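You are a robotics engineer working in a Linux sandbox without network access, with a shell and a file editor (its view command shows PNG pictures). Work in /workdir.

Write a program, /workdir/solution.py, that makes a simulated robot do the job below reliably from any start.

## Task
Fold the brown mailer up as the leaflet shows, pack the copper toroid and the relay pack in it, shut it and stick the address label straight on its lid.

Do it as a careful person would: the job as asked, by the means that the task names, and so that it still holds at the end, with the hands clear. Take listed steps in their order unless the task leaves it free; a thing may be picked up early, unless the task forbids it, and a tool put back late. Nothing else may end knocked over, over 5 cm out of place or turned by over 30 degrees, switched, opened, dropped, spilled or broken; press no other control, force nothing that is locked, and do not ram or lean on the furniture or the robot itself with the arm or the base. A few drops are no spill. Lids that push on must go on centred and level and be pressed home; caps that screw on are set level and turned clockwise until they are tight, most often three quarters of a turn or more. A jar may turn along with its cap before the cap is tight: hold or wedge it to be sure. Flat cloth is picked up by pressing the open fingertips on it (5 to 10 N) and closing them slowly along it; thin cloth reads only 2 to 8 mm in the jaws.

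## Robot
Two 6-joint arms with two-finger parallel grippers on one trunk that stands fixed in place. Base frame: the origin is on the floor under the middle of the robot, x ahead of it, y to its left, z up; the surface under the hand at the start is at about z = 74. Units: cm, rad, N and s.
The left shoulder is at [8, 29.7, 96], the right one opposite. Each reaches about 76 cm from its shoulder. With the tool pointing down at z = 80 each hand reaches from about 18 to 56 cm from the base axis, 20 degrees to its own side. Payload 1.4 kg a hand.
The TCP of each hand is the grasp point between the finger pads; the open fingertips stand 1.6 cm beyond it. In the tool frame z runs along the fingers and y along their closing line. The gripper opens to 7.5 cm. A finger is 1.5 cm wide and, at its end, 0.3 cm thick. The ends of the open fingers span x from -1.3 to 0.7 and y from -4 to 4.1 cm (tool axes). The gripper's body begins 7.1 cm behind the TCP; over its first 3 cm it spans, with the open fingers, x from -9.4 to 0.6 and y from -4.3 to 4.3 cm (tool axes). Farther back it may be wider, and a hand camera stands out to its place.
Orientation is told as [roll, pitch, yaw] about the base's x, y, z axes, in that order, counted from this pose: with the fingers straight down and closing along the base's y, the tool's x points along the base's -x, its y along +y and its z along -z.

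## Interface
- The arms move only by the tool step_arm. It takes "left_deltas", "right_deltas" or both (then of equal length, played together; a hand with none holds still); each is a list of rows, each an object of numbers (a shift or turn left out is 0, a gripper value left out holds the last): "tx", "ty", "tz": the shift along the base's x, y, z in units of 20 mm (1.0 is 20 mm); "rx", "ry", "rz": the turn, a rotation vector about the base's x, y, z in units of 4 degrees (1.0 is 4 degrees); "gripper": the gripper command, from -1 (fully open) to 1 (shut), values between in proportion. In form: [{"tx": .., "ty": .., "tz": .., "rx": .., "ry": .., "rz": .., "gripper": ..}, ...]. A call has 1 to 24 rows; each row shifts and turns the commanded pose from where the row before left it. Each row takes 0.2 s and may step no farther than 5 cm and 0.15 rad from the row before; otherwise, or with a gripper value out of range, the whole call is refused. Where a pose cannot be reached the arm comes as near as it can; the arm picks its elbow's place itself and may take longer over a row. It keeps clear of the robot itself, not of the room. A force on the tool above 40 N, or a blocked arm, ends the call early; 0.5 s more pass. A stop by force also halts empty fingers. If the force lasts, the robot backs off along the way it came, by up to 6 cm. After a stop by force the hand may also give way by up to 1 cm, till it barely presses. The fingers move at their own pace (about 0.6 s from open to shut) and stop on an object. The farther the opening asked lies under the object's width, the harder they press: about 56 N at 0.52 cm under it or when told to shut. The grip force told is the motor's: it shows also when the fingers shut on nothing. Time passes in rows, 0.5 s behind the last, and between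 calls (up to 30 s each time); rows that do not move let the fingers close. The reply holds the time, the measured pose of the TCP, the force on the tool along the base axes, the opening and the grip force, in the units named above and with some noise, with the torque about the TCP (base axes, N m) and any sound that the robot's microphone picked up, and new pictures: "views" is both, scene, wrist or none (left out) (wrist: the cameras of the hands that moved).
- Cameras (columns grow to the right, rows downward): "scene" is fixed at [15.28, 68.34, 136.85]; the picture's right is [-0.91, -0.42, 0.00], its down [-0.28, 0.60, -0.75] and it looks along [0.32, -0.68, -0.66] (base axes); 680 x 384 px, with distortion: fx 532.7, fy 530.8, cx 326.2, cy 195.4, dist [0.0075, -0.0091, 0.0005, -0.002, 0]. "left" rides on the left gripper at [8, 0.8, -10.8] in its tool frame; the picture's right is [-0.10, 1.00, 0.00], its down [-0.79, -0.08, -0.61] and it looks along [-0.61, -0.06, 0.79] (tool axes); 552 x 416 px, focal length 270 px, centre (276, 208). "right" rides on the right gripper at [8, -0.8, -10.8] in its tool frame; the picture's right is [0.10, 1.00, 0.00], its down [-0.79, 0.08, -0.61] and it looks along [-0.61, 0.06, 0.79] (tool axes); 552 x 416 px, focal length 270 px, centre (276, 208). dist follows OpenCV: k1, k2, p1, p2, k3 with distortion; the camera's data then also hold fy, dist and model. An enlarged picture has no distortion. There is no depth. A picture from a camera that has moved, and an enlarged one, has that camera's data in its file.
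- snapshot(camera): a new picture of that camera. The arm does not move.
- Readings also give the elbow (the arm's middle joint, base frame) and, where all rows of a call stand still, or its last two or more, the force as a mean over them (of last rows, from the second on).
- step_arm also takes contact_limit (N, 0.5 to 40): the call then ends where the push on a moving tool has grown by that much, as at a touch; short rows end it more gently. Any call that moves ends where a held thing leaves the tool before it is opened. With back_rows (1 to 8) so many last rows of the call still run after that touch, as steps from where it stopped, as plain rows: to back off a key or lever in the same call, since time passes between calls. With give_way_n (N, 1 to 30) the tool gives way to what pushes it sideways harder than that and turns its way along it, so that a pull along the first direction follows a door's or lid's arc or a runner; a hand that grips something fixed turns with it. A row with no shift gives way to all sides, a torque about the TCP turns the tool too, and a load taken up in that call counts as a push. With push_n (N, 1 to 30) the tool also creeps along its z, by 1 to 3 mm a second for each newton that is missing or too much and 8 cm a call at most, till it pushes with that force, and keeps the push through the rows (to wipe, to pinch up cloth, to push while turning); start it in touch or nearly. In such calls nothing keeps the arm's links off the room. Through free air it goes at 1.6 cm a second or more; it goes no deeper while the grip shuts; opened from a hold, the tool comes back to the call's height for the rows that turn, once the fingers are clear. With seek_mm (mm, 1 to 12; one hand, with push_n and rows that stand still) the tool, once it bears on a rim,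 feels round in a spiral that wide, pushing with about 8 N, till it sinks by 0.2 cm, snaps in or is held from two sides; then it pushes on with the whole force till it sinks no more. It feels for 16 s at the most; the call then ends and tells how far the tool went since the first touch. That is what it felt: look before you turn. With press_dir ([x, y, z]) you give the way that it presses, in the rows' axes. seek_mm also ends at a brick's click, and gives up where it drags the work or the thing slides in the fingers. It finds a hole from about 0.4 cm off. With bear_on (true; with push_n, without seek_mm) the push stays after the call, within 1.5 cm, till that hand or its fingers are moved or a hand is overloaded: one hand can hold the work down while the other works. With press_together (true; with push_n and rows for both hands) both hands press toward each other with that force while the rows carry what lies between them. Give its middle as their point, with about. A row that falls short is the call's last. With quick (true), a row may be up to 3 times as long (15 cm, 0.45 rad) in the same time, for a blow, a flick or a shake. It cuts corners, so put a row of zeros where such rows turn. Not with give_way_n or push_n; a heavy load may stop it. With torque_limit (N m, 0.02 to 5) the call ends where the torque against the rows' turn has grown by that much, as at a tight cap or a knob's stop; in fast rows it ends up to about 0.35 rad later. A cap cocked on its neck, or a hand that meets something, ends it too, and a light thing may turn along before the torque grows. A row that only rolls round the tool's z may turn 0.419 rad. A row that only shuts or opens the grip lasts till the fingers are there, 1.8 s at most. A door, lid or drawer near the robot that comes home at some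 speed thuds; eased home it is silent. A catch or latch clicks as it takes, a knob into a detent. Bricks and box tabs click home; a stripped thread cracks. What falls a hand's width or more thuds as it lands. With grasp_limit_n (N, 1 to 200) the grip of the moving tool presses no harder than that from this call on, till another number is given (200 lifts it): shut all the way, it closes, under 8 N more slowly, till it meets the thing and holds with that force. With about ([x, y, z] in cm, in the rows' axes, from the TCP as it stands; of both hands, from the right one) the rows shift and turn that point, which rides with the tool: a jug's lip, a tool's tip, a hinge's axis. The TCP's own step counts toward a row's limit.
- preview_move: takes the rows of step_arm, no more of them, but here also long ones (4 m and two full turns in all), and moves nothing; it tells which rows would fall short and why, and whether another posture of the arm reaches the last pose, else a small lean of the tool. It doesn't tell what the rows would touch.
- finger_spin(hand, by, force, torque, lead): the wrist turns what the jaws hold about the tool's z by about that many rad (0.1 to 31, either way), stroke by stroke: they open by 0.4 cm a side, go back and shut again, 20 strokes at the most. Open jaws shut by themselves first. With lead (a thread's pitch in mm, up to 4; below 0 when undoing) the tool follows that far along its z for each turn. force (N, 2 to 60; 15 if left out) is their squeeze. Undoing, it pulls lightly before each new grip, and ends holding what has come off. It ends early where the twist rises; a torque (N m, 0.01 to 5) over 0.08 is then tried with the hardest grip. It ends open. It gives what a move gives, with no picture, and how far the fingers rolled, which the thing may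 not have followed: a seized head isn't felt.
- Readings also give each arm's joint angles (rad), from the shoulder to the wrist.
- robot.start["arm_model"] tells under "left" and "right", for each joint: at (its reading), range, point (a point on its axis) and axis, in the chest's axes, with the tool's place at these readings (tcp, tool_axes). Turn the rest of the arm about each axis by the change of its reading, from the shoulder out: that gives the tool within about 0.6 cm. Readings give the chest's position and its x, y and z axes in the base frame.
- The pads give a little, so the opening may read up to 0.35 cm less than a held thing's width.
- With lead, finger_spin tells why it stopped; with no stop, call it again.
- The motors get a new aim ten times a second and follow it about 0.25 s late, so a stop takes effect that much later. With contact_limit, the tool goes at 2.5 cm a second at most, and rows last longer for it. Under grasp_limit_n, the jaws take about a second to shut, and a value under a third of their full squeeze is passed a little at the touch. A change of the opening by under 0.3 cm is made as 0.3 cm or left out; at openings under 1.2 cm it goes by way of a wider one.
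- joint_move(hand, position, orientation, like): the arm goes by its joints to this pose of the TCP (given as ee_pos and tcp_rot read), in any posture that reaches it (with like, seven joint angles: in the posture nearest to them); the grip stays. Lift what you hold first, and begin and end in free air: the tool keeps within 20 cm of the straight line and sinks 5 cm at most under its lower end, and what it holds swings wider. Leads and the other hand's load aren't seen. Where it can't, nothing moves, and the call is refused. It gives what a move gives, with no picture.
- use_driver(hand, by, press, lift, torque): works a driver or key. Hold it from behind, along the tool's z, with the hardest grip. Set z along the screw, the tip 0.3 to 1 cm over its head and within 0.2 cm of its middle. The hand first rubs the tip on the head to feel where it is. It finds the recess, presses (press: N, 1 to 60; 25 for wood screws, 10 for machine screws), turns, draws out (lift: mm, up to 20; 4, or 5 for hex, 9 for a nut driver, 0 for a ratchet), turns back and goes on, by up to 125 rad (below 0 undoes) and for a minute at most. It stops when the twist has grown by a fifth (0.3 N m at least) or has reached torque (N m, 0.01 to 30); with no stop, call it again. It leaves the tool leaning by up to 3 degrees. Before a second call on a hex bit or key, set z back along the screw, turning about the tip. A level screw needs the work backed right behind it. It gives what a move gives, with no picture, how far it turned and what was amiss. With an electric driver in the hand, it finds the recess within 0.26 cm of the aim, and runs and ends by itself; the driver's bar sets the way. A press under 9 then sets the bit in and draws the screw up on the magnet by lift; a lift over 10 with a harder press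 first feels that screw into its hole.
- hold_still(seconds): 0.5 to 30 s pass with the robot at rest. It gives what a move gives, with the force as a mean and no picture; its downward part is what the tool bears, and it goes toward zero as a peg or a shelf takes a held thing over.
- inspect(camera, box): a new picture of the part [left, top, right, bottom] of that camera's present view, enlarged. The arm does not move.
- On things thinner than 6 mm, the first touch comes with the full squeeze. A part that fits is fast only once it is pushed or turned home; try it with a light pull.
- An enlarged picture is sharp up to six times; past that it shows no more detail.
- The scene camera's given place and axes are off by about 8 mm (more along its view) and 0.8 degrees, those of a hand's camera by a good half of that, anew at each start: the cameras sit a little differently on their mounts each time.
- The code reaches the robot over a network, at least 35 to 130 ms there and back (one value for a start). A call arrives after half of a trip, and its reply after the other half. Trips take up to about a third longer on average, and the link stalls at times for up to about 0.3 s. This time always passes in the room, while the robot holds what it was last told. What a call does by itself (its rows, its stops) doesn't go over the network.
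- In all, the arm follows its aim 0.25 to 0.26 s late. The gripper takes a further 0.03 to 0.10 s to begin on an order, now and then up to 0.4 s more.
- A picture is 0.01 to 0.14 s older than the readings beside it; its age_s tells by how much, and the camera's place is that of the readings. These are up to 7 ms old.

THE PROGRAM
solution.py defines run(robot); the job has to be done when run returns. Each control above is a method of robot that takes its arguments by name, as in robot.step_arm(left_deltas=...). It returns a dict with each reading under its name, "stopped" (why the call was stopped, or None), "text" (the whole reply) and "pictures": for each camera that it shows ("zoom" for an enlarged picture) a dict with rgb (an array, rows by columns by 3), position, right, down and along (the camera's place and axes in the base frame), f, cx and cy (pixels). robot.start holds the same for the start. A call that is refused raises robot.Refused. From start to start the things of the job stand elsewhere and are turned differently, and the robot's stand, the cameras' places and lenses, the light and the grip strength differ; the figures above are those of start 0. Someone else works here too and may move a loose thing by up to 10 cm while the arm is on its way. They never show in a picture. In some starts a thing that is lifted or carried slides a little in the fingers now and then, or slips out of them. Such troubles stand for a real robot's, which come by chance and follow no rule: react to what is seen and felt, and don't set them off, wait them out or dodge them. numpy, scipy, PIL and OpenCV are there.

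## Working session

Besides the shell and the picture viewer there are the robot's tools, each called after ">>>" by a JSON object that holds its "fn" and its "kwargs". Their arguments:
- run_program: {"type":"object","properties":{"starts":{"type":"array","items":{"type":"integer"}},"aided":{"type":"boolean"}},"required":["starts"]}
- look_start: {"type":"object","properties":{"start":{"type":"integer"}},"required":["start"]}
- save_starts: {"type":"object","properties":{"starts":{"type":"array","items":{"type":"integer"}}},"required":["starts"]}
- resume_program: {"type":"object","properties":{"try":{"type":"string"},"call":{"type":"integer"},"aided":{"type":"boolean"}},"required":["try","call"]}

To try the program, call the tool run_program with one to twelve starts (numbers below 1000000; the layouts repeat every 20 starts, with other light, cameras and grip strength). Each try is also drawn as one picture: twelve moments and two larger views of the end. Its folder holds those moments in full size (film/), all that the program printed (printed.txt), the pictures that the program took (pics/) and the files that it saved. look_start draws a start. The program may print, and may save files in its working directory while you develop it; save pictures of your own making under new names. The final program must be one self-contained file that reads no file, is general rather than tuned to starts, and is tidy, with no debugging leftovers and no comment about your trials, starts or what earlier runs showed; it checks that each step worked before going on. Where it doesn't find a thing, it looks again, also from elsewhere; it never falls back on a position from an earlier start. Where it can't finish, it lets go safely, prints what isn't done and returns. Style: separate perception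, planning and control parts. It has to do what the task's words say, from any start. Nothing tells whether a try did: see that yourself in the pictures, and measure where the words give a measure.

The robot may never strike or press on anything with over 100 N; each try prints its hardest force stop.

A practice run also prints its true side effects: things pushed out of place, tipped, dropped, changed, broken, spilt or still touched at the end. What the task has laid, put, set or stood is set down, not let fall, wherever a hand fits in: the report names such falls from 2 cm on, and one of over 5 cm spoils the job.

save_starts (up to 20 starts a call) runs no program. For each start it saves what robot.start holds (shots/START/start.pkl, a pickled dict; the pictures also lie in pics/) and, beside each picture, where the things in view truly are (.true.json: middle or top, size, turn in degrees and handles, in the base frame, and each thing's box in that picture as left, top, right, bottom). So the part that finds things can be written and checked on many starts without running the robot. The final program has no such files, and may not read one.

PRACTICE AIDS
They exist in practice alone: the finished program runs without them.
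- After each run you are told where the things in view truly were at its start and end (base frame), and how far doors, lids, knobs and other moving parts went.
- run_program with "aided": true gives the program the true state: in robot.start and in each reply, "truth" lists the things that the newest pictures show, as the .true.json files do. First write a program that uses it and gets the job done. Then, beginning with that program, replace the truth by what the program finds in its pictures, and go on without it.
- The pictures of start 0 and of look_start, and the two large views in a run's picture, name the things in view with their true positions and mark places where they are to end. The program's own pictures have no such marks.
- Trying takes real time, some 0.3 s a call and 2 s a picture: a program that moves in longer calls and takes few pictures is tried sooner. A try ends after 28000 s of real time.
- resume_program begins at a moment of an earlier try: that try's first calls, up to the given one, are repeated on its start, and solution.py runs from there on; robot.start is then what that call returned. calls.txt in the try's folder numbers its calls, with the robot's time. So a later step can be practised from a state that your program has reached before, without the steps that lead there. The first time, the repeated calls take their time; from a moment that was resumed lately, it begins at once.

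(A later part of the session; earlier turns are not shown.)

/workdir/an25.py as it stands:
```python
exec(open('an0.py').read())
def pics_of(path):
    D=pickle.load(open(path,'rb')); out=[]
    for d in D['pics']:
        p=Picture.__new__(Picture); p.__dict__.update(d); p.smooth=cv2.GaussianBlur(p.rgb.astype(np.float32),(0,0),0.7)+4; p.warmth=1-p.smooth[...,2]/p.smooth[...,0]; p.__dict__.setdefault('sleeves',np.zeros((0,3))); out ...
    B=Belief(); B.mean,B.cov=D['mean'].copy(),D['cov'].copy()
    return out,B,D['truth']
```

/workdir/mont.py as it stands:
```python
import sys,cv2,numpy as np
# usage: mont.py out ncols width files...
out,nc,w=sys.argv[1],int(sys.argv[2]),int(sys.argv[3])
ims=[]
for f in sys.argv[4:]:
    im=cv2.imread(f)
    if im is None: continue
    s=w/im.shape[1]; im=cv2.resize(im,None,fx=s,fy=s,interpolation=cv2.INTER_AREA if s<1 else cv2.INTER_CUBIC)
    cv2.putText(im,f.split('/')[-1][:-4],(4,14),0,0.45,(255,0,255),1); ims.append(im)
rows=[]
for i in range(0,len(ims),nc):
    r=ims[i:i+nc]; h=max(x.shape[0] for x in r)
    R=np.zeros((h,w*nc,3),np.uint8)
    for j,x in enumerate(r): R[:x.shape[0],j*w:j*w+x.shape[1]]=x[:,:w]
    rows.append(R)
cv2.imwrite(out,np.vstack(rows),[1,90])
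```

```bash
cd /workdir && cat src/22_tracking.py src/45_watching.py
```

```text
# ---------------------------------------------------------------- perception: the mailer's edges


class Outline:
    """Points along the edges of the mailer's panels."""

    def __init__(self, spacing=0.4):
        points, outward, panel = [], [], []
        for index, (_, _, _, corners) in enumerate(PANELS.values()):
            for a, b in zip(corners, np.roll(corners, -1, 0)):
                count = max(1, int(np.linalg.norm(b - a) / spacing))
                points += [a + (b - a) * (i + 0.5) / count for i in range(count)]
                outward += [np.cross(unit(b - a), Z)] * count
                panel += [index] * count
        self.points, self.outward, self.panel = np.array(points), np.array(outward), np.array(panel)
        self.carries = np.array([[name in family(hinge) for hinge in HINGES] for name in PANEL_NAMES])


OUTLINE = Outline()


class Model:
    """The mailer at a pose and a set of hinge angles."""

    def __init__(self, box, angles):
        local = panel_poses(angles)
        self.poses = np.array([box @ local[name] for name in PANEL_NAMES])
        own = self.poses[OUTLINE.panel]
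        self.points = np.einsum("nij,nj->ni", own[:, :3, :3], OUTLINE.points) + own[:, :3, 3]
        self.outward, self.faces = np.einsum("nij,nj->ni", own[:, :3, :3], OUTLINE.outward), own[:, :3, 2]

    def first_hit(self, eye, rays):
        """For each ray, the depth at which it first meets a panel (inf for none), and that panel's normal."""
        nearest, normals = np.full(len(rays), np.inf), np.zeros_like(rays)
        for t, (_, _, _, corners) in zip(self.poses, PANELS.values()):
            start, way = (eye - t[:3, 3]) @ t[:3, :3], rays @ t[:3, :3]
            depth = (CARD / 2 - start[2]) / np.where(np.abs(way[:, 2]) < 1e-9, 1e-9, way[:, 2])
            spots = (start + depth[:, None] * way)[:, :2]
            near = np.flatnonzero((depth > 0) & (depth < nearest)
                                  & np.all((spots > corners.min(0)[:2]) & (spots < corners.max(0)[:2]), 1))
            hit = near[inside_polygon(corners, spots[near])] if len(near) else near
            nearest[hit], normals[hit] = depth[hit], t[:3, 2]
        return nearest, normals

    def jacobian(self, belief, chosen, gradients):
        """Rows for residuals with these gradients at some outline points, over the mailer's part of the state."""
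        points = self.points[chosen]
        rows = np.zeros((len(points), len(belief.mean)))
        rows[:, belief.part["box"]] = np.c_[gradients, np.cross(points - self.poses[0, :3, 3], gradients)]
        for j, name in enumerate(HINGES):
            _, pivot, axis, _ = PANELS[name]
            t = self.poses[j + 1]
            lever = np.cross(points - apply(t, pivot), gradients) @ (t[:3, :3] @ axis)
            rows[:, belief.hinge(name)] = lever * OUTLINE.carries[OUTLINE.panel[chosen], j]
        return rows


class Edges:
    """The outline points that a picture should show as an edge, with their pixels and outward normals there."""

    def __init__(self, picture, model, among=slice(None)):
        self.picture, self.model, eye = picture, model, picture.pose[:3, 3]
        chosen = np.arange(len(model.points))[among]
        depth = apply(inv(picture.pose), model.points[chosen])[:, 2]
        pixels = picture.project(model.points[chosen])
        chosen, depth, pixels = (a[(depth > 3) & np.all((pixels > 3) & (pixels < picture.size - 4), 1)] for a in (chosen, depth, pixels))
        points, outward, faces = model.points[chosen], model.outward[chosen], model.faces[chosen]
        tangents = picture.project(points + 0.05 * np.cross(faces, outward)) - pixels
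        normals = tangents[:, ::-1] * [1, -1] / (np.linalg.norm(tangents, axis=1, keepdims=True) + 1e-9)
        normals *= np.sign(np.sum(normals * (picture.project(points + 0.05 * outward) - pixels), 1))[:, None]
        scale = picture.f / depth
        probes = pixels + normals * scale[:, None] * vec(0, 0.1, 0.5)[:, None, None]
        hits, behind = model.first_hit(eye, picture.rays(probes.reshape(-1, 2)))
        hits, behind = hits.reshape(3, -1), behind.reshape(3, -1, 3)
        skyline = np.isinf(hits[1:]).all(0)
        stands_out = (hits[1] > depth + 1) | (np.abs(np.sum(behind[2] * faces, 1)) < 0.85)
        keep = skyline | ((hits[0] > depth - 0.3) & (hits[2] > depth - 1) & np.isfinite(hits[2]) & stands_out)
        self.chosen, self.pixels, self.normals, self.scale, self.skyline = (a[keep] for a in (chosen, pixels, normals, scale, skyline))

    def across(self, image, offsets, border=0.0):
        """An image's values at these offsets (pixels) along each normal."""
        if not len(self.chosen):
            return np.zeros((0, np.shape(offsets)[-1]))
        return sample(image.astype(np.float32), self.pixels[:, None] + self.normals[:, None] * offsets[..., None], border)

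    def strengths(self, reach):
        """Offsets, and at each how clear an edge the picture has there (1 is barely clear), where it is not hidden."""
        picture, offsets = self.picture, np.arange(-reach - 2, reach + 2.1, 0.5)
        warmth, light = self.across(picture.warmth, offsets, np.nan), self.across(np.log(picture.colours.light), offsets, np.nan)
        hidden = self.across(picture.colours.hidden, offsets, 1.0) > 0
        cooler = np.nan_to_num(warmth[:, :-4] - warmth[:, 4:]) * (warmth[:, 4:] < 0.3) / 0.07
        shaded = np.nan_to_num(np.abs(light[:, :-4] - light[:, 4:])) * (np.minimum(warmth[:, :-4], warmth[:, 4:]) > 0.36) / 0.12
        clear = ~(hidden[:, :-4] | hidden[:, 4:])
        return offsets[2:-2], np.where(self.skyline[:, None], cooler, np.minimum(shaded, 5)) * clear, clear[:, clear.shape[1] // 2]

    def matches(self, reach):
        """For the points with a clear edge within reach: their places in these arrays, and that edge's offset."""
        offsets, strengths, seen = self.strengths(reach)
        rows = np.arange(len(strengths))
        best = np.clip(np.argmax(strengths * np.exp(-0.5 * (offsets / reach) ** 2), 1), 2, len(offsets) - 3)
        near = np.maximum(np.stack([strengths[rows, best + k] for k in range(-2, 3)], 1), 0)
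        good = np.flatnonzero((strengths[rows, best] > 1) & seen & (self.skyline | (reach <= 12)))
        return good, (offsets[best] + 0.5 * (near @ np.arange(-2, 3)) / (near.sum(1) + 1e-9))[good]

    def support(self):
        """Evidence for the edges being where they are drawn, less that of the table showing inside them."""
        offsets, strengths, seen = self.strengths(3)
        found = np.clip(strengths * np.exp(-0.5 * (offsets / 3) ** 2) / 1.5, 0, 1).max(1, initial=0)
        bare = self.across(self.picture.colours.pale, -0.3 * self.scale[:, None])[:, 0] * self.skyline
        beyond = self.across(self.picture.colours.pale, 0.4 * self.scale[:, None])[:, 0]
        return np.sum((found - np.where(self.skyline & (beyond == 0), 0.1, 0.35) - bare) * seen)

    def contradictions(self, table):
        """How many probes beside the silhouette show table for card or card for table, and how many tell either."""
        colours, sides = self.picture.colours, self.scale[:, None] * [-0.6, 1.2]
        pale, brown = self.across(colours.pale, sides) > 0.5, self.across(colours.brown, sides) > 0.5
        outside = np.isinf(self.model.first_hit(self.picture.pose[:3, 3], self.picture.rays(self.pixels + self.normals * sides[:, 1:]))[0])
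        inside = np.isfinite(self.model.first_hit(self.picture.pose[:3, 3], self.picture.rays(self.pixels + self.normals * sides[:, :1]))[0])
        ground = self.picture.on_level(self.pixels + self.normals * sides[:, 1:], TABLE_Z)
        telling = (inside & outside & self.skyline & table.shows_bare(ground) & (self.picture.rays(self.pixels)[:, 2] < 0) & (pale | brown).all(1))
        telling &= pale[:, 1] | (self.across(colours.light, sides)[:, 1] > 0.45)
        return vec(np.sum(telling & (pale[:, 0] | brown[:, 1])), np.sum(telling))


def fit_mailer(belief, pictures, reaches=(20, 12, 8, 5, 3, 3)):
    """Updates the belief from these pictures; returns the number of edge points that agree."""
    prior, precision = belief.mean.copy(), np.linalg.inv(belief.cov)
    for reach in reaches:
        model, rows, misses, trust = Model(belief.box, belief.angles), [], [], []
        for picture in pictures:
            camera, pivot = belief.place_camera(picture)
            edges = Edges(picture, model)
            good, offsets = edges.matches(reach)
            chosen = edges.chosen[good]
            gradients = picture.gradients(model.points[chosen], edges.normals[good])
            rows.append(model.jacobian(belief, chosen, gradients)
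                        - np.c_[gradients, np.cross(model.points[chosen] - pivot, gradients)] @ camera)
            misses.append(offsets)
            trust.append(np.where(edges.skyline[good], 1, 0.15) * min(1.0, (14 / np.median(np.r_[edges.scale, 1])) ** 2))
        rows, misses, trust = np.vstack(rows), np.concatenate(misses), np.concatenate(trust)
        step, sigma = np.zeros_like(prior), max(reach / 4, 0.8)
        for width in (reach / 2, reach / 4, reach / 5, reach / 5):
            weights = trust / (1 + ((misses - rows @ step) / width) ** 2) / sigma ** 2
            information = precision + rows.T @ (rows * weights[:, None])
            step = np.linalg.solve(information, rows.T @ (weights * misses) + precision @ (prior - belief.mean))
        belief.mean = belief.mean + step
    belief.cov = np.linalg.inv(information)
    for picture in pictures:
        belief.place_camera(picture)
    return int(np.sum(np.abs(misses - rows @ step) < 1))


def fit_blank(belief, pictures):
    """Whether these pictures show the flat blank; fits the belief to them, one after the other."""
    frame = find_blank(pictures)
    if frame is not None:
        belief.put(frame, 2.5, 10)
        for picture in pictures:
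            for hand in HANDS:
                belief.hand_moved(hand)
            fit_mailer(belief, [picture], (40, 28, 18, 12, 8, 5, 3, 3))
        for picture in pictures:
            belief.place_camera(picture)
    return frame is not None


def search_hinge(belief, pictures, name, table):
    """Sets a hinge's angle to the one that these pictures bear out best, with a slight liking for the expected one."""
    expected, (_, pivot, axis, _) = belief.angles[name], PANELS[name]
    carried = OUTLINE.carries[OUTLINE.panel, HINGES.index(name)] & (np.linalg.norm(np.cross(OUTLINE.points - pivot, axis), axis=1) > 0.4)

    def score(angle):
        model = Model(belief.box, {**belief.angles, name: angle})
        return sum(Edges(picture, model, carried).support() for picture in pictures) - 4 * min(1.0, abs(angle - expected) / rad(30))

    def against(angle):
        model = Model(belief.box, {**belief.angles, name: angle})
        return sum(Edges(picture, model).contradictions(table)[0] for picture in pictures)

    angles = rad(np.arange(-6, 116, 2 if len(family(name)) > 2 else 3))
    scores = np.array([score(angle) for angle in angles])
    peaks = sorted(np.flatnonzero(scores == maximum_filter1d(scores, 7)), key=lambda i: -scores[i])[:4]
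    belief.expect(name, deg(angles[max(peaks, key=lambda i: scores[i] - 0.4 * against(angles[i]))]), 3)


def reassess(belief, pictures, hinges, table):
    """Fits the mailer to the pictures when these hinges may stand at any angle."""
    trial = belief.copy()
    fit_mailer(trial, pictures)
    for name in hinges:
        search_hinge(trial, pictures, name, table)
        belief.expect(name, deg(trial.angles[name]), 3)
    fit_mailer(belief, pictures)


def relocate(belief, pictures, span=13.0):
    """Moves the mailer to where the pictures show card within its silhouette and table around it, if that is elsewhere."""
    box, model = belief.box, Model(belief.box, belief.angles)
    shifts = np.arange(-span, span + 0.1, 1.0)
    frames = np.array([box @ level(x, y, yaw, 0) for yaw in rad(np.arange(-45, 46, 5)) for x in shifts for y in shifts] + [box])
    scores = np.zeros(len(frames))
    for picture in pictures:
        edges = Edges(picture, model)
        evidence = np.float32(picture.colours.brown * 1.0 - picture.colours.pale)
        pixels, normals, scale = (a[edges.skyline][::3] for a in (edges.pixels, edges.normals, edges.scale))
        for beyond in (-0.8, 0.8, 2.0) if len(pixels) else ():
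            points = picture.pose[:3, 3] + picture.rays(pixels + normals * beyond * scale[:, None]) * (picture.f / scale)[:, None]
            moved = apply(inv(box), points) @ np.swapaxes(frames[:, :3, :3], 1, 2) + frames[:, None, :3, 3]
            scores += sample(evidence, picture.project(moved)).sum(1) * (1 if beyond < 0 else -0.5)
    best = frames[np.argmax(scores)]
    if scores[-1] < 0.8 * scores.max():
        belief.put(best, 1.0, 4)


def out_of_place(belief, pictures, table):
    """Whether these pictures contradict the mailer's believed silhouette."""
    model = Model(belief.box, belief.angles)
    against, telling = sum(Edges(picture, model).contradictions(table) for picture in pictures)
    return against > 8 + 0.4 * telling
# ---------------------------------------------------------------- control: looking

ITEMS = (RELAY, TOROID)


class Watcher:
    """Takes the cameras to where they are needed, and keeps track of where things are."""

    def __init__(self, rig):
        self.rig, self.belief, self.room, self.arms = rig, rig.belief, rig.room, rig.arms
        self.scene = Picture(rig.robot.start["pictures"]["scene"], "scene")
        self.places, self.label, self.locked = {}, None, set()

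    @property
    def table(self):
        return self.room.things["table"]

    def note_item(self, item, frame):
        self.places[item], self.room.things[item.name] = frame, item.block(frame)

    def forget_item(self, item):
        self.places.pop(item, None)
        self.room.things.pop(item.name, None)

    def note_label(self, frame):
        self.label, self.room.things["feeder"] = frame, feeder_block(frame)

    def pictures(self, *hands):
        for hand in hands:
            self.belief.hand_moved(hand)
        return [self.rig.picture(hand) for hand in hands]

    def close_up(self, source, points):
        """An enlarged picture of the part of a camera's view that holds these points, or None if they are outside it."""
        view = self.scene if source == "scene" else self.rig.wrap_picture(self.rig.robot.start["pictures"][source], source)
        self.belief.place_camera(view)
        pixels = view.project(points)
        half = view.size / 2 * np.clip((np.ptp(pixels, axis=0) / view.size).max(), 0.17, 1)
        middle = (pixels.min(0) + pixels.max(0)) / 2
        if np.any(np.abs(middle - view.size / 2) > view.size / 2):
            return None
        middle = np.clip(middle, half, view.size - half)
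        return self.rig.picture(source, np.r_[middle - half, middle + half])

    def tour(self, shift):
        """Pictures of the whole table from both hands."""
        pictures = []
        for poses in survey_poses(shift):
            self.rig.travel(dict.fromkeys(HANDS, 0), **poses)
            pictures += self.pictures(*HANDS)
        return pictures

    def on_table(self, point):
        return self.table.edge < point[0] < 80 and abs(point[1]) < 55

    def find_mounts(self):
        """Learns where each camera sits on its hand from the fingertips, as two close-ups with different grounds show them."""
        seen = {hand: [] for hand in HANDS}
        for poses in itertools.chain(survey_poses(4), survey_poses(0), [{hand: rest_pose(hand) for hand in HANDS}]):
            self.rig.travel(dict.fromkeys(seen, OPEN), **poses)
            for hand in list(seen):
                arm = self.arms[hand]
                mount = find_fingertips(self.rig.picture(hand, [156, 115, 396, 245]), arm.mount) if arm.opening > OPEN - 0.1 else None
                if mount is not None and any(gap(mount, other)[0] < 0.12 for other in seen[hand]):
                    arm.mount = mount
                    del seen[hand]
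                elif mount is not None:
                    seen[hand].append(mount)
            if not seen:
                break

    def survey(self):
        """Finds the flat blank, the table's bounds, the items and the label."""
        for shift in (0, 4, 2, 6):
            self.belief.forget()
            self.room.things.clear()
            seen = self.tour(shift)
            pictures = [self.rig.picture("scene")] + seen
            if not fit_blank(self.belief, pictures):
                continue
            self.room.things["table"] = Table(seen, self.belief.box)
            label, frames = find_label(seen, self.table.edge), [item.find(pictures, self.on_table) for item in ITEMS]
            if any(frame is None for frame in frames + [label]) or out_of_place(self.belief, seen, self.table):
                continue
            self.note_label(label)
            for item, frame in zip(ITEMS, frames):
                self.note_item(item, frame)
            self.table.clear(np.min([thing.distance(TABLE_GRID) for thing in self.room.without("table").things.values()], 0) < 3)
            return
        raise Trouble("the things of the job were not all found")

    def calibrate(self):
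        """Learns the arms' errors from varied views of the flat blank."""
        middle = np.clip(self.belief.box[:3, 3], [34, -8, TABLE_Z], [42, 8, TABLE_Z])
        for hand in HANDS:
            for tool in calibration_poses(self.room, hand, middle):
                self.visit(hand, tool)
                self.look(hand)

    def look(self, *hands):
        """Refines the mailer's pose from where these hands are."""
        pictures, before = self.pictures(*hands), self.belief.copy()
        fit_mailer(self.belief, pictures)
        if out_of_place(self.belief, pictures, self.table):
            self.belief.take_over(before)
            raise Trouble("the mailer is not where it was")

    def overview(self):
        """Pictures of the whole mailer: from both hands, and from the scene camera if it has it in view."""
        self.rig.travel(dict.fromkeys(HANDS, 0), **vantages(self.room, self.belief.box, self.belief.angles))
        points = apply(self.belief.box, mailer_points(self.belief.angles))
        scene = self.close_up("scene", np.vstack([points + 5 * way for way in (X, -X, Y, -Y, Z)]))
        return self.pictures(*HANDS) + ([] if scene is None else [scene])

    def observe(self, hinges=()):
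        """Measures the mailer anew, when these of its hinges may have come to any angle."""
        free = [name for name in HINGES if name not in self.locked]
        self.belief.loosen([self.belief.hinge(name) for name in free], rad(1.5))
        self.belief.nudged(0.15, 0.7)
        pictures, before = self.overview(), self.belief.copy()
        reassess(self.belief, pictures, [name for name in free if name in hinges], self.table)
        flat = all(angle < rad(30) for angle in before.angles.values())
        for search in ([], free, free):
            if not out_of_place(self.belief, pictures[:2], self.table):
                break
            self.belief.take_over(before)
            self.belief.nudged(1, 4)
            if flat and search and (frame := find_blank(pictures := self.tour(0))) is not None:
                self.belief.put(frame, 2, 6)
            relocate(self.belief, pictures[:2])
            pictures = self.overview()
            reassess(self.belief, pictures, [name for name in free if name in hinges or name in search], self.table)
        if out_of_place(self.belief, pictures[:2], self.table):
            raise Trouble("the mailer was not found again")
        for item, place in list(self.places.items()):
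            frame = item.find(pictures, lambda point: np.linalg.norm(point - place[:3, 3]) < 13)
            if frame is not None and gap(frame, place)[0] > 2:
                self.note_item(item, frame)

    def sight_item(self, item, hand):
        """Whether a hand's camera shows an item near its noted place; notes the new one."""
        place = self.places[item][:3, 3]
        frame = item.find(self.pictures(hand), lambda point: np.linalg.norm(point - place) < 13)
        if frame is not None:
            self.note_item(item, frame)
        return frame is not None

    def search_item(self, item):
        """Looks all over the table for an item."""
        self.forget_item(item)
        for shift in (0, 4):
            frame = item.find(self.tour(shift) + [self.rig.picture("scene")], self.on_table)
            if frame is not None:
                return self.note_item(item, frame)
        raise Trouble(f"the {item.name} was not found")

    def vantage(self, hand, frame, bearings, elevations, distances):
        """A pose from which a hand sees a frame's origin; the bearings count from its x."""
        card = apply(self.belief.box, mailer_points(self.belief.angles))
        return vantage(self.room, hand, frame[:3, 3], yaw_of(frame) + rad(np.array(bearings)), elevations, distances, card)

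    def visit(self, hand, tool):
        self.rig.travel({hand: 0}, **{hand: tool, OTHER[hand]: rest_pose(OTHER[hand])})

    def over_lid(self, hand):
        return self.vantage(hand, self.belief.box @ LABEL_PLACE, 90 - SIDES[hand] * vec(90, 105, 75, 120, 140), (50, 42, 58), (26, 30))

    def visit_any(self, vantage):
        """Takes the hand that has the more room for it to its vantage; returns that hand."""
        tools = {hand: vantage(hand) for hand in HANDS}
        hand = max(HANDS, key=lambda hand: min(1.4, self.room.leeway(hand, self.room.postures(hand, tools[hand], OPEN))))
        self.visit(hand, tools[hand])
        return hand

    def contents(self):
        """The items that are seen to lie in the open mailer."""
        hand = self.visit_any(lambda hand: self.vantage(hand, self.belief.box, SIDES[hand] * vec(20, 0, 40, 60, 90) - 90, (72, 66, 60), (30, 27)))
        picture, = self.pictures(hand)
        return [item for item in ITEMS if item.lies_in(picture, self.belief.box)]

    def label_on_lid(self):
        """The label's pose on the lid, or None if it is not seen there."""
        hand = self.visit_any(self.over_lid)
        self.look(hand)
        return self.sight_label(hand, self.belief.box @ LABEL_PLACE)

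    def sight_label(self, hand, frame, freedom=None, least=0.6):
        """The label's pose as a hand's camera shows it near a frame, or None if less than a share of its outline is seen."""
        picture = self.close_up(hand, apply(frame, 2 * LABEL_HALF * np.array([X, -X, Y, -Y])))
        found, share = (None, 0) if picture is None else fit_label(picture, frame, freedom)
        return found if share > least else None

    def find_label_again(self):
        """Measures the label on its feeder from nearby; if it is not there, looks all over the table."""
        for shift in (None, 0, 4):
            label = self.label if shift is None else find_label(self.tour(shift), self.table.edge)
            if label is not None:
                self.note_label(label)
                self.visit("right", self.vantage("right", label, (-90, -65, -115, -40, -140, 0, 180), (55, 65, 45), (25, 29)))
                label = self.sight_label("right", label)
                if label is not None:
                    return self.note_label(label)
        raise Trouble("the label was not found")
```

```bash
cd /workdir && cat src/38_things.py src/55_things.py
```

```text
# ---------------------------------------------------------------- planning: moving the items and the label

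FINGERTIP = vec(0, 0, TIP)


def glide(room, hand, start, end):
    """Tool poses up to the last of two, with the fingertips on a straight line and the wrist turning within its range."""
    (first, last), tips = room.postures(hand, [start, end]).q, [apply(tool, FINGERTIP) for tool in (start, end)]
    count = math.ceil(max(np.linalg.norm(tips[1] - tips[0]) / 1.8, np.abs(last - first).max() / 0.08, 1))
    return [placed(room.kinematics[hand].chain(first + share * (last - first))[0][:3, :3], tips[0] + share * (tips[1] - tips[0]),
                   FINGERTIP) for share in np.arange(1, count) / count] + [end]


class Transfer:
    """Takes an item by its sides and sets it down elsewhere. In its frames x points to the camera's side."""

    LOW, HIGH = 2.6, 7.8  # heights at which it passes over the other item, and over the mailer's walls
    PLAY = 0.6  # by which the fingers open to let go

    def __init__(self, hand, item, frame, turn, lean):
        self.hand, self.item, self.turn = hand, item, level(0, 0, rad(turn), 0)
        self.width = 2 * item.half[int(turn % 180 == 0)]
        axes = aimed(Z + X * math.tan(rad(lean)), X)
        centred = placed(axes, np.zeros(3), (-0.15, 0, TIP - 0.6))
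        self.grip = raised(centred, 0.2 - apply(centred, tip_corner(axes, -Z))[2])
        self.aim(frame)

    def aim(self, frame):
        self.taking = frame @ self.turn @ self.grip
        self.approach = self.taking @ pose(-7.5 * Z)

    def taken(self, tool):
        """Allows for where along the item the fingers have really shut."""
        along = self.grip[:3, :3] @ inv(self.taking)[:3, :3] @ (tool - self.taking)[:3, 3] * X
        self.grip = pose(along) @ self.grip

    def can_take(self, room, card):
        return room.allows(self.hand, [Step(tool, OPEN) for tool in (self.approach, blend(self.approach, self.taking, 0.5), self.taking)], card)

    def above(self, height):
        return self.target @ pose(height * Z) @ self.grip

    def can_bring(self, room, card, target, stations=()):
        """Whether it can be set down in a frame, by way of some stations, at the last of which it is raised; plans the way."""
        self.target, self.height = target, self.HIGH if stations else self.LOW
        stroke = [Step(self.above(0) @ pose(-Z * back), self.width + self.PLAY) for back in (0, self.height + 1)]
        if not room.allows(self.hand, stroke, card):
            return False
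        over = [pose(station - target[:3, 3]) @ self.above(0) for station in stations]
        corners = [raised(tool, self.LOW) for tool in [self.taking] + over] + [raised(tool, self.height) for tool in over[-1:]]
        corners.append(self.above(self.height))
        self.way = corners[:1] + [tool for a, b in zip(corners, corners[1:]) for tool in glide(room, self.hand, a, b)]
        hull = np.vstack([apply(tool @ inv(self.turn @ self.grip), self.item.hull) for tool in self.way])
        if min(thing.distance(hull).min() for thing in room.things.values()) < 0.4:
            return False
        centres, radii = (postures := room.postures(self.hand, self.way, self.width)).centres, postures.radii
        if len(card) and min(cKDTree(card).query(hull)[0].min() + 0.7, (cKDTree(card).query(centres)[0] - radii).min()) < 1.6:
            return False
        return room.allows(self.hand, [Step(tool, self.width) for tool in self.way + [self.above(self.height / 2)]], card)

    @property
    def result(self):
        """The item's pose afterwards."""
        frame = self.target @ inv(self.turn)
        return level(*frame[:2, 3], 0 if self.item.round else yaw_of(frame))


def takings(room, item, frame, card, leans, turns=()):
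    """The ways to take an item that there is room for, the preferred ones first."""
    for hand in HANDS:
        toward = room.kinematics[hand].points[0] - frame[:3, 3]
        facing = lambda turn: abs(wrap(yaw_of(frame) + rad(turn) - math.atan2(toward[1], toward[0])))
        for group in ([range(0, 360, 30)] if item.round else [(0, 180), turns]):
            for lean in leans:
                ways = (Transfer(hand, item, frame, turn, lean) for turn in sorted(group, key=facing)[:5])
                yield from (way for way in ways if way.can_take(room, card))


PACKED_AT = {RELAY: -2.8, TOROID: 3.8}


def plan_packing(room, item, frame, box, angles):
    """A transfer of an item into the open mailer, or None. The hand leans away from the lid; lid and walls may give a little."""
    card = standing_card(box, [{**angles, "front": rad(83), "back": rad(85), "lid": min(angles["lid"], 0) - rad(3)}])
    room, lean = room.without(item.name), rad(12)
    for way in takings(room, item, frame, card, (14, 24, 33)):
        side = SIDES[way.hand]
        target = box @ pose((PACKED_AT[item], 1.0, CARD + way.width / 2 * math.sin(lean)), rot(X * lean) @ rot(Z * math.pi * (side < 0)))
        for stations in ([(17.5, -1.5)], [(23, 2), (17.5, -1.5)]):
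            if way.can_bring(room, card, target, [apply(box, vec(u * side, v, CARD)) for u, v in stations]):
                return way
    return None


def parking_spots(room, near, kept_clear):
    """Free spots on the left of the table that lie apart from some points, the better ones first."""
    spots = np.array([(x, y, TABLE_Z) for x in np.arange(max(room.things["table"].edge + 6, 26), 53, 3) for y in np.arange(24, 47, 2.75)])
    spots = spots[np.min([thing.distance(spots) for thing in room.things.values()], 0) > 6.5]
    apart = cKDTree(kept_clear).query(spots)[0]
    cost = -3 * np.minimum(apart, 12) + 0.1 * np.linalg.norm(spots - near, axis=1) + 0.3 * np.linalg.norm(spots[:, :2] - [36, 36], axis=1)
    return spots[np.argsort(cost)]


def plan_parking(room, item, frame, layout, card):
    """A transfer of an item to a spot that is out of the way and from which it can be packed, or None."""
    room = room.without(item.name)
    spots = parking_spots(room, frame[:3, 3], layout.covered)[:12]
    for way in itertools.islice(takings(room, item, frame, card, (8, 20, 32, 42, 52), (90, 270)), 12):
        for spot in spots:
            for bearing in (180, 150, 210, 120, 240) if way.width < 5 else (110, 250, 90, 270):
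                if way.can_bring(room, card, level(*spot[:2], rad(bearing))) and layout.can_surely_pack(room, item, way.result):
                    return way
    return None


class Layout:
    """The best frame for folding the flat blank, and the points that it covers there and on its way."""

    def __init__(self, room, box):
        room, flat = room.without(RELAY.name, TOROID.name), dict.fromkeys(HINGES, 0.0)
        walled = {**flat, **{name: rad(88) for name in HINGES if name in ("front", "back") or name.endswith("ear")}}
        self.rolled = {**walled, **{name: rad(90) for side in SIDES for name in family(side + " outer")}}
        rolling = lambda frame, side: fitting(room, frame, roll_pushes(side, walled), walled)
        homes = (best_frame(room, BEST_PLACE, walled, lambda frame: test(rolling(frame, side) for side in SIDES)) for test in (all, any))
        self.home = next((home for home in homes if home is not None), BEST_PLACE)
        first = best_frame(room, self.home, flat, lambda frame: fitting(room, frame, front_wall_raisings(HANDS, flat), flat))
        path = plan_slide(room, box, self.home if first is None else first, flat)
        self.worked, passed = (np.vstack([apply(frame, BLANK[::3]) for frame in frames]) for frames in ([self.home, path[-1]], path))
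        self.covered, self.verdicts = np.vstack([self.worked, passed]), {}

    def can_pack(self, room, item, place):
        return plan_packing(room, item, place, self.home, self.rolled) is not None

    def can_surely_pack(self, room, item, place):
        """Whether an item can be packed from a place, also if it comes to lie a little off."""
        key = item.name, *np.round(place[:2].ravel(), 1)
        if key not in self.verdicts:
            misses = [pose(vec(0, 0.8 * way, 0)) @ place @ level(0, 0, rad(turn), 0) for way, turn in ((0, 0), (1, 6), (1, -6), (-1, 0))]
            self.verdicts[key] = all(self.can_pack(room, item, missed) for missed in misses)
        return self.verdicts[key]

    def suits(self, room, item, place):
        """Whether an item lies clear of the work and can be packed from there."""
        apart = lambda points: np.linalg.norm(points - place[:3, 3], axis=1).min()
        return apart(self.worked) > 8 and apart(self.covered) > 5.5 and self.can_pack(room, item, place)


LABEL_PLACE = pose((1.2, 0.15, HEIGHT + CARD))  # on the shut lid
FLAP = 1.73  # the width of the label's free strip


def flap_bent(angle):
    return turn_about((FLAP - LABEL_HALF[1]) * Y, -angle * X)


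class Peel:
    """Pinches the label in the middle of its free edge and twists it off its backing. Poses are in the label's frame."""

    hand, TEST_LIFT = "right", 1.3

    def __init__(self, camera, slant, pitch):
        self.pitch, self.twists = rad(pitch), []
        bite = np.interp(pitch, [35, 65], [0.95, 1.3])
        self.flat = placed(rot(Z * rad(slant)) @ aimed(-Y, camera * X), (bite - LABEL_HALF[1]) * Y, FINGERTIP)
        self.grip, self.opening = self.closing(0), 2 * FLAP * math.sin(self.pitch) + 1.2
        self.astride = self.closing(self.pitch * 0.9)
        self.approach = self.astride @ pose(-3.2 * Z)
        self.viewing = raised(self.astride @ pose(-6.3 * Z), 1.2)
        self.lifting = [pose((0, -back, up)) @ self.grip for back, up in ((0.2, 2.5), (0.6, 4), (1, 5.5), (1.5, 7))]

    def closing(self, angle):
        """The pose in which the lower finger has the strip's edge, while the strip has still to rise by an angle."""
        return flap_bent(self.pitch) @ pose(FLAP * (1 - math.cos(angle)) * Y) @ self.flat

    def twisted(self, degrees):
        return turn_about(apply(self.grip, FINGERTIP), Y * rad(degrees)) @ self.grip

    def can_take(self, room, label):
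        """Whether the hand has room at the feeder; chooses the twists that it has room for."""
        allows = lambda tools, width: room.allows(self.hand, [Step(label @ tool, width) for tool in tools], None)
        if not allows([self.viewing, self.approach, self.astride], self.opening) or not allows([self.grip, self.lifting[-1]], 0):
            return False
        self.twists = [twist for twist in (17, -17, 23, -23, 28, -28) if allows([self.twisted(twist)], 0)]
        return any(abs(twist) > 20 for twist in self.twists)


def peels():
    """The ways to take the label, the preferred ones first."""
    kinds = sorted(itertools.product((25, 35, 45, 55, 65), (0, 22, -22)), key=lambda kind: kind[0] + 0.6 * abs(kind[1]))
    return (Peel(camera, slant, pitch) for pitch, slant in kinds for camera in (1, -1))


class Laying:
    """Sets the far edge of the held label on the lid and lowers the rest; the other hand presses it on while the
    fingers let go. Poses are in the frame of the label's place."""

    def __init__(self, peel, pitch):
        self.hand, self.pitch, self.hold = peel.hand, pitch, None
        self.held_as(peel.flat)

    def held_as(self, flat):
        """Plans for this pose of the tool on the flat label."""
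        self.flat = flat
        self.lowering = [turn_about(LABEL_HALF[1] * Y, -slope * X) @ flap_bent(self.pitch - slope) @ flat for slope in np.linspace(self.pitch, 0, 7)]
        self.hovering, last = raised(self.lowering[0], 1.4), self.lowering[-1]
        self.leaving = [pose((0, -back, 0.35 + 0.3 * back)) @ last for back in np.arange(0, 3.4, 0.3)] + [pose((0, -3.8, 3.5)) @ last]

    def fits(self, room, box, angles, play=rad(6)):
        """Whether both hands have room at the lid, also if the label has turned in the fingers; chooses the pose of the
        one that presses the label on."""
        stroke = [Step(LABEL_PLACE @ level(0, 0, turn, 0) @ tool, 1.0)
                  for tool in (raised(self.hovering, 4), self.lowering[-1], self.leaving[-1]) for turn in (-play, play)]
        if not room.allows(self.hand, [step.within(box) for step in stroke], None):
            return False
        holder = OTHER[self.hand]
        spot = apply(LABEL_PLACE, vec(2.3 * SIDES[holder], 1.2, 0))[:2]
        hold = choose_hold(room, holder, box, lid_presses(holder, box, spot, 13), stroke, [angles])
        self.hold = hold or self.hold
        return hold is not None


def layings(peel):
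    return (Laying(peel, max(rad(22), peel.pitch - rad(22)) + rad(more)) for more in (0, 7, 14))
# ---------------------------------------------------------------- control: the items and the label


class Handling:
    """Moves the items, and brings the label from its feeder to the lid."""

    ITEM_GRIP = 20  # N

    def __init__(self, bench):
        self.bench, self.rig, self.watcher = bench, bench.rig, bench.watcher
        self.belief, self.room, self.arms = bench.belief, bench.room, bench.arms

    def reach_item(self, item, planner):
        """Brings a hand over an item, wherever it is by then; returns the plan for its transfer."""
        for _ in range(4):
            planned = self.watcher.places[item]
            plan = planner(planned)
            if plan is None:
                raise Trouble(f"no room to move the {item.name}")
            self.rig.travel({plan.hand: OPEN}, **{plan.hand: plan.approach, OTHER[plan.hand]: rest_pose(OTHER[plan.hand])})
            self.rig.settle(plan.hand, within=0.25, tries=2)
            if not self.watcher.sight_item(item, plan.hand):
                self.watcher.search_item(item)
                continue
            frame = min((self.watcher.places[item] @ level(0, 0, turn, 0) for turn in (0, math.pi)), key=lambda f: gap(f, planned)[1])
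            if gap(frame, planned)[0] < 1.5 and gap(frame, planned)[1] < rad(12):
                plan.aim(frame)
                if self.room.body_leeway(plan.hand, self.room.commanded(plan.hand, [Step(plan.taking, OPEN)])).min() > 0.4:
                    return plan
        raise Trouble(f"the {item.name} did not stay where it was seen")

    def holds(self, plan):
        return self.arms[plan.hand].opening > min(plan.width, 4.2) - 1.2

    def transfer(self, item, planner, into_box):
        """Picks an item up and sets it down as a planner tells."""
        plan = self.reach_item(item, planner)
        hand = plan.hand
        self.rig.go(speed=1.6, **{hand: plan.taking @ pose(-2.8 * Z)})
        self.rig.settle(hand, within=0.25, tries=2)
        self.rig.go(speed=0.8, **{hand: raised(plan.taking, 0.1)})
        if (self.arms[hand].tool - plan.taking)[2, 3] > 1.1:
            raise Trouble(f"a finger came down on the {item.name}")
        self.rig.settle(hand, within=0.15, tries=3)
        self.rig.grip(hand, 0, self.ITEM_GRIP)
        plan.taken(self.arms[hand].tool)
        self.bench.note("taken", hand)
        try:
            if abs(self.arms[hand].opening - plan.width) > 0.8:
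                raise Trouble(f"the fingers missed the {item.name}")
            self.carry(plan, [raised(plan.taking, 1)] + plan.way)
            if into_box:
                self.aim_at_box(plan)
            self.carry(plan, [plan.above(plan.height)] * 2)
            self.rig.settle(hand, within=0.15, tries=2)
            self.carry(plan, [plan.above(z) for z in np.r_[np.arange(plan.height - 1.2, 1.5, -1.2), 1.2, 0.9]])
            self.rig.settle(hand, within=0.2, tries=2)
            self.carry(plan, [plan.above(z) for z in (0.5, 0.2, -0.1)])
        except Trouble:
            self.put_down(plan)
            self.watcher.forget_item(item)
            raise
        self.bench.note("set down", hand)
        self.let_item_go(plan, plan.above(0))
        self.watcher.note_item(item, plan.result)

    def aim_at_box(self, plan):
        """From over the mailer, corrects where the item is to go; takes it back the way it came if the mailer is gone."""
        box = self.belief.box
        try:
            self.watcher.look(plan.hand)
        except Trouble:
            self.carry(plan, plan.way[::-1])
            raise
        plan.target = self.belief.box @ inv(box) @ plan.target

    def carry(self, plan, tools):
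        self.rig.play({plan.hand: [Step(tool) for tool in tools]})
        if not self.holds(plan):
            raise Trouble(f"the {plan.item.name} slipped from the fingers")

    def put_down(self, plan):
        """Ends a transfer early: lowers what the hand still holds until it rests, and lets go."""
        tool = self.arms[plan.hand].goal
        if self.holds(plan):
            lowest = raised(tool, plan.taking[2, 3] - tool[2, 3])
            with contextlib.suppress(Trouble):
                self.rig.play({plan.hand: self.rig.line(tool, lowest, 1)}, contact_limit=12)
        self.let_item_go(plan, self.arms[plan.hand].goal)

    def let_item_go(self, plan, tool):
        self.rig.grip(plan.hand, min(plan.width + plan.PLAY, OPEN))
        self.rig.play({plan.hand: [Step(tool @ pose(-Z * back)) for back in np.r_[0.4, np.arange(1, plan.height + 2, 1.5)]]})

    def peel(self, plan):
        """Takes the label off its feeder."""
        hand = plan.hand
        self.rig.travel({hand: plan.opening}, **{hand: self.watcher.label @ plan.viewing})
        self.rig.settle(hand, within=0.2, tries=2)
        self.belief.hand_moved(hand)
        label = self.watcher.sight_label(hand, self.watcher.label, "range")
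        if label is None or gap(label, self.watcher.label)[0] > 4:
            raise Trouble("the label is not where it was")
        self.rig.go(speed=1.2, **{hand: label @ plan.approach})
        self.rig.settle(hand, within=0.15, tries=3)
        try:
            self.rig.go(speed=0.6, **{hand: label @ plan.astride})
            self.rig.settle(hand, within=0.22, tries=2)
            self.bench.play(label, **{hand: [Step(plan.closing(plan.pitch / 2), max(1.5, plan.opening / 2))] * 3 + [Step(plan.grip, 0)] * 5})
            self.bench.note("pinched", hand, label=label)
            if not any(self.twists_off(plan, label, twist) for twist in plan.twists):
                raise Trouble("the label did not come off its backing")
        except Trouble:
            self.bench.play(label, **{hand: [Step(plan.astride @ pose(-back * Z), plan.opening) for back in (0, 0, 0, 0.5, 1, 2, 3.5, 5)]})
            raise
        self.bench.play(label, **{hand: [Step(tool) for tool in plan.lifting]})

    def twists_off(self, plan, label, twist):
        """Twists the pinched label; returns whether it can then be lifted."""
        hand, lifted = plan.hand, raised(plan.grip, plan.TEST_LIFT)
        self.bench.play(label, **{hand: [Step(plan.twisted(twist * share)) for share in (0, 0.25, 0.5, 0.7, 0.85, 1, 1)]})
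        self.bench.note("twisted", hand, label=label)
        self.bench.play(label, **{hand: [Step(blend(plan.twisted(twist), lifted, share)) for share in (0.25, 0.5, 0.75, 1)]})
        self.bench.note("tested", hand, label=label)
        return self.bench.tip(hand, label)[2] > apply(lifted, FINGERTIP)[2] - 0.45

    def hover(self, plan):
        """Holds the label over the lid and turns it straight; returns whether the other hand's camera shows it there."""
        hand, holder = plan.hand, OTHER[plan.hand]
        self.rig.travel({hand: 0}, **{hand: self.belief.box @ LABEL_PLACE @ raised(plan.hovering, 4), holder: self.watcher.over_lid(holder)})
        self.watcher.look(holder)
        for _ in range(3):
            self.rig.go(speed=1, **{hand: self.belief.box @ LABEL_PLACE @ plan.hovering})
            self.rig.settle(hand, within=0.2, tries=2)
            held = self.arms[hand].tool @ inv(plan.flat)
            seen = self.watcher.sight_label(holder, held, "pitch", least=0.35)
            if seen is None:
                return False
            turn = yaw_of(inv(held) @ seen)
            self.bench.note("hovering", hand, turn=deg(turn))
            plan.held_as(turn_about(apply(plan.flat, FINGERTIP), -turn * Z) @ plan.flat)
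            if abs(turn) < rad(1.5):
                break
        return True

    def lay(self, plan):
        """Lays the label that a hand holds on the lid, and draws that hand out while the other presses it on."""
        hand, holder, frame = plan.hand, OTHER[plan.hand], self.belief.box @ LABEL_PLACE
        self.rig.go(speed=0.5, **{hand: frame @ raised(plan.hovering, -0.4)})
        self.rig.settle(hand)
        self.bench.play(frame, **{hand: [Step(raised(plan.lowering[0], z)) for z in (0.7, 0.35)] + [Step(tool) for tool in plan.lowering]})
        self.bench.note("laid", hand)
        for _ in range(3):
            with contextlib.suppress(Trouble):
                plan.fits(self.room, self.belief.box, self.belief.angles, 0)
                self.rig.travel({holder: 0}, **{holder: self.belief.box @ plan.hold.approach})
                self.rig.settle(holder, within=0.2, tries=2)
                self.bench.take_down(holder, plan.hold)
                break
        self.bench.play(frame, **{hand: [Step(plan.lowering[-1], 0.5)] + [Step(plan.leaving[0], 1.0)] * 3 + [Step(tool, 1.0) for tool in plan.leaving]})
        self.bench.note("left", hand)
        self.bench.release(holder)
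        self.belief.nudged(0.4, 2)

    def smooth(self, label):
        """Presses the label on at its corners and sides."""
        box = self.belief.box
        for hand, side in SIDES.items():
            spots = [apply(inv(box) @ label, vec(side * u, v, 0))[:2] for u, v in ((0.9, -1.9), (3.2, -1.9), (3.2, 1.8), (0.9, 0.6))]
            for index, (_, hold) in enumerate(filter(None, [lid_press(self.room, box, spot, 9, [hand]) for spot in spots])):
                self.rig.travel({hand: 0}, **{hand: box @ hold.approach, **({} if index else {OTHER[hand]: rest_pose(OTHER[hand])})})
                self.bench.play(box, **{hand: hold.taking() + hold.leaving()})
```

```bash
cd /workdir && cat vj.py an33.py an80.py; python3 mont.py v/a.jpg 3 520 runs/139_start169/s669_label_right.jpg runs/139_start169/s676_pinched.jpg runs/139_start169/s690_trouble.jpg; sed -n '/TASK label/,$p' runs/139_start169/out.txt | cut -c1-150 | head -24
```

```text
# virtual job: planning only.  usage: vj.py try[:call] ...
exec(open('an33.py').read())
import re
def virtual(tr,n=None):
    fresh=n is None
    if n is None: n=int(re.search(r'TASK clearing call (\d+)',open('runs/%s/out.txt'%tr).read())[1])
    st,R,B,places=state(tr,n); log=[]; t0=time.time()
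    class W:
        def __init__(s): s.places=places; s.label=st['label']; s.locked=set(st['locked']); s.inside=[]
        def observe(s,h=()): pass
        def forget_item(s,i): s.places.pop(i,None); R.things.pop(i.name,None)
        def contents(s): return s.inside
        def find_label_again(s): pass
        def label_on_lid(s): return 1
        def search_item(s,i): raise Trouble('search')
    w=W(); A=lambda n,a:B.expect(n,a,1)
    class Bn:
        def release(s,*a): pass
        def back_off(s): raise SystemError
        def slide(s,p): B.put(p.path[-1],.1,.1); log.append('SW'[p.leans is p.WALL_LEANS]+'%s'%F(B.box).round().astype(int))
        def carry(s,p): B.put(p.path[-1],.1,.1); log.append('C%s'%F(B.box).round().astype(int))
        def pinch(s,p,a): A('front',22); log.append('pinch')
        def fold_over(s,p): A('front',80); log.append('fold')
        def tilt_base(s,p): A('back',64 if p.end>120 else 50); log.append('tilt%s%d/%d/%d'%(p.hand[0],p.end,p.tilt,deg(np.arccos(-p.grip.tool[2,2]))))
        def push(s,p,d=0):
            if 'ear' in p.panel: A(p.panel,90)
            else: A('back',40 if p.stages[-1].angles['back']==85 else 64 if deg(B.angles['back'])<58 else 83)
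            log.append(''.join(x[0] for x in p.panel.split()))
        def swing(s,p,d): A(p.panel,55 if p.panel=='tuck' else 88); log.append(''.join(x[0] for x in p.panel.split()))
        def roll(s,p):
            for part in ("outer","top","inner","front ear","back ear"): A(f"{p.hand} {part}",89.5); w.locked.add(f"{p.hand} {part}")
            A('front',88); A('back',88); log.append('roll')
        def shut(s,p):
            for n in ('lid','tuck'): A(n,90)
            log.append('shut')
    class H:
        def transfer(s,i,planner,into):
            p=planner(w.places[i]); log.append(('pack ' if into else 'park ')+i.name[0]+p.hand[0])
            if into: w.inside.append(i)
            else: w.places[i]=p.result; R.things[i.name]=i.block(p.result)
        def drag(s,i,planner):
            p=planner(w.places[i]); log.append('drag '+i.name[0]+p.hand[0]+str(F(p.result).round())); w.places[i]=p.result; R.things[i.name]=i.block(p.result)
        def peel(s,p): log.append('peel'+p.hand[0])
        def hover(s,p): return 1
        def lay(s,*a): pass
        def smooth(s,*a): pass
    j=Job.__new__(Job); j.belief,j.room,j.watcher,j.bench,j.handling=B,R,w,Bn(),H()
    j.unchecked=False; j.misses=0; j.front_was=-90; j.laying=None; j.__dict__.update(st['job']); j.layout=None
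    if fresh: j.done-={'clearing'}
    else: j.layout=Layout.__new__(Layout); j.layout.verdicts={}; j.layout.__dict__.update(st['layout']); j.tries.clear()
    R.caution=0; log.append(str(F(B.box).round()))
    try:
        while (t:=j.next_task()) is not None:
            t1=time.time(); j.tries[t[0]]+=1; j.moving=[]; t[1]()
            if time.time()-t1>20: log.append('(%.0fs)'%(time.time()-t1))
            if j.tries[t[0]]>8: raise Trouble('loop')
        log.append('DONE')
    except Trouble as e: log.append('!! %s: %s'%(t[0],e))
    print(tr,'L%d'%(int(tr.split('start')[1])%20),' '.join(log).replace('  ',' ').replace('[ ','['),'%.0fs'%(time.time()-t0),flush=True)
if __name__=='__main__':
  for a in sys.argv[1:]:
    virtual(*[int(x) if x.isdigit() else x for x in a.split(':')])
exec(open('an25.py').read())
np.set_printoptions(precision=2,suppress=True,linewidth=200)
F=lambda f:None if f is None else np.r_[f[:2,3],deg(yaw_of(f))].round(1)
def state(tr,n):
    st=pickle.load(open('runs/%s/cp%03d.pkl'%(tr,n),'rb')); B=Belief(); B.mean,B.cov=st['mean'],st['cov']
    R=Room({h:Kinematics(st['start'],h) for h in HANDS},B); tb=Table.__new__(Table); tb.__dict__.update(st['table']); tb.__dict__.setdefault('side',min(-58,st['label'][1,3]-24)); R.things['table']=tb; R.things['feeder']=feeder_block(st['label'])
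    places={i:st['places'][i.name] for i in ITEMS if i.name in st['places']}
    for i,f in places.items(): R.things[i.name]=i.block(f)
    return st,R,B,places
if 0:
  for tr,n in (('119_start25',51),('119_start34',50),('119_start37',42)):
    st,R,B,places=state(tr,n)
    for h in HANDS:
        a=st['arms'][h]; print(tr,h,'mount',a['mount'][:3,3]-a['nominal_mount'][:3,3],B.mean[B.part[h]][:22])
exec(open('an33.py').read())
def lay_of(st):
    L=Layout.__new__(Layout); L.verdicts={}; L.__dict__.update(st['layout']); return L
if __name__=='__main__':
    st,R,B,places=state('139_start160',69); L=lay_of(st); L.verdicts={}
    print(F(L.home),{i.name:F(p) for i,p in places.items()}, st['job']['parked'])
    for i,p in places.items():
        apart = lambda points: np.linalg.norm(points - p[:3, 3], axis=1).min()
        print(i.name,apart(L.worked),apart(L.covered),L.can_pack(R,i,p))
    i=TOROID; room=R.without(i.name); sp=parking_spots(room,places[i][:3,3],L.covered)
    print(sp[:20,:2], cKDTree(L.covered).query(sp[:20])[0])
    for s in sp[:20]: print(s[:2],L.can_pack(room,i,level(*s[:2],0)),L.can_surely_pack(room,i,level(*s[:2],0)))
    flat=B.angles
    t=time.time(); print(F(best_frame(R,L.home,flat,lambda f:fitting(R,f,front_wall_raisings(HANDS,flat),flat))),time.time()-t)
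    R2=R.without(RELAY.name,TOROID.name); print(F(best_frame(R2,L.home,flat,lambda f:fitting(R2,f,front_wall_raisings(HANDS,flat),flat))))
    print(st['table'])
TASK label call 663 t 1494 real 2106 cpu 251
  label right [ 41.45 -36.6   81.6  -96.06] [42.4, -36.0, 81.6] -95.0 0
  label right [ 41.28 -36.79  81.9  -96.06] [42.4, -36.0, 81.6] -95.0 0
     pinched[675] r tip [25.2 -0.1  7. ] w 0.00 f [3.3, -1.9, -3.5]  rg=88 lid=91 tuck=88 front=89 back=91
     twisted[677] r tip [24.9  0.1  7.6] w 0.00 f [0.6, 1.0, -5.2]  
     tested[678] r tip [25.7 -0.   8.8] w 0.00 f [-0.9, -1.2, -4.1]  
     twisted[679] r tip [25.5  0.3  7.9] w 0.00 f [-2.7, -3.1, 2.5]  
     tested[680] r tip [25.2  0.2  8.9] w 0.00 f [-0.6, 1.6, -5.8]  
     twisted[681] r tip [25.3  0.1  7.4] w 0.00 f [-4.4, 4.0, 1.5]  
     tested[682] r tip [25.8  0.1  8.7] w 0.00 f [-4.0, -1.3, -0.1]  
     twisted[683] r tip [25.5  0.3  7.6] w 0.00 f [-3.4, -3.2, 3.5]  
     tested[684] r tip [25.1  0.1  8.8] w 0.00 f [-0.7, 0.5, -5.7]  
     twisted[685] r tip [25.2  0.3  7.6] w 0.00 f [-5.3, 3.4, 1.5]  
     tested[686] r tip [25.7 -0.1  8.8] w 0.00 f [-4.6, -2.2, 1.5]  
     twisted[687] r tip [25.5  0.3  7.7] w 0.00 f [-2.5, -3.1, 3.1]  
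     tested[688] r tip [25.   0.1  8.7] w 0.00 f [-0.5, 1.2, -6.0]  
label: the label did not come off its backing
     trouble: rg=88 lid=91 front=89 tuck=88 back=91 ['stick_label', 'peel']
  obs[696] box [ 37.2 -11.5 -86.7] err [-0.5 -0.5 -0.7] lid=91/94 lt=81/88!! li=98/88!! lg=90/89 rt=80/88!! ri=98/90!! rg=88/89
TASK label call 696 t 1573 real 2169 cpu 256
  label right [ 41.54 -36.54  81.6  -96.06] [42.4, -36.0, 81.5] -95.0 0
  label right [ 41.23 -36.75  81.91 -96.3 ] [42.4, -36.0, 81.5] -95.0 0
     pinched[710] r tip [25.3 -0.1  7.1] w 0.00 f [2.8, -1.4, -5.1]  rg=88 lid=91 tuck=88 front=89 back=91
     twisted[712] r tip [25.1 -0.   7.3] w 0.00 f [-0.3, 2.2, -5.1]  
```

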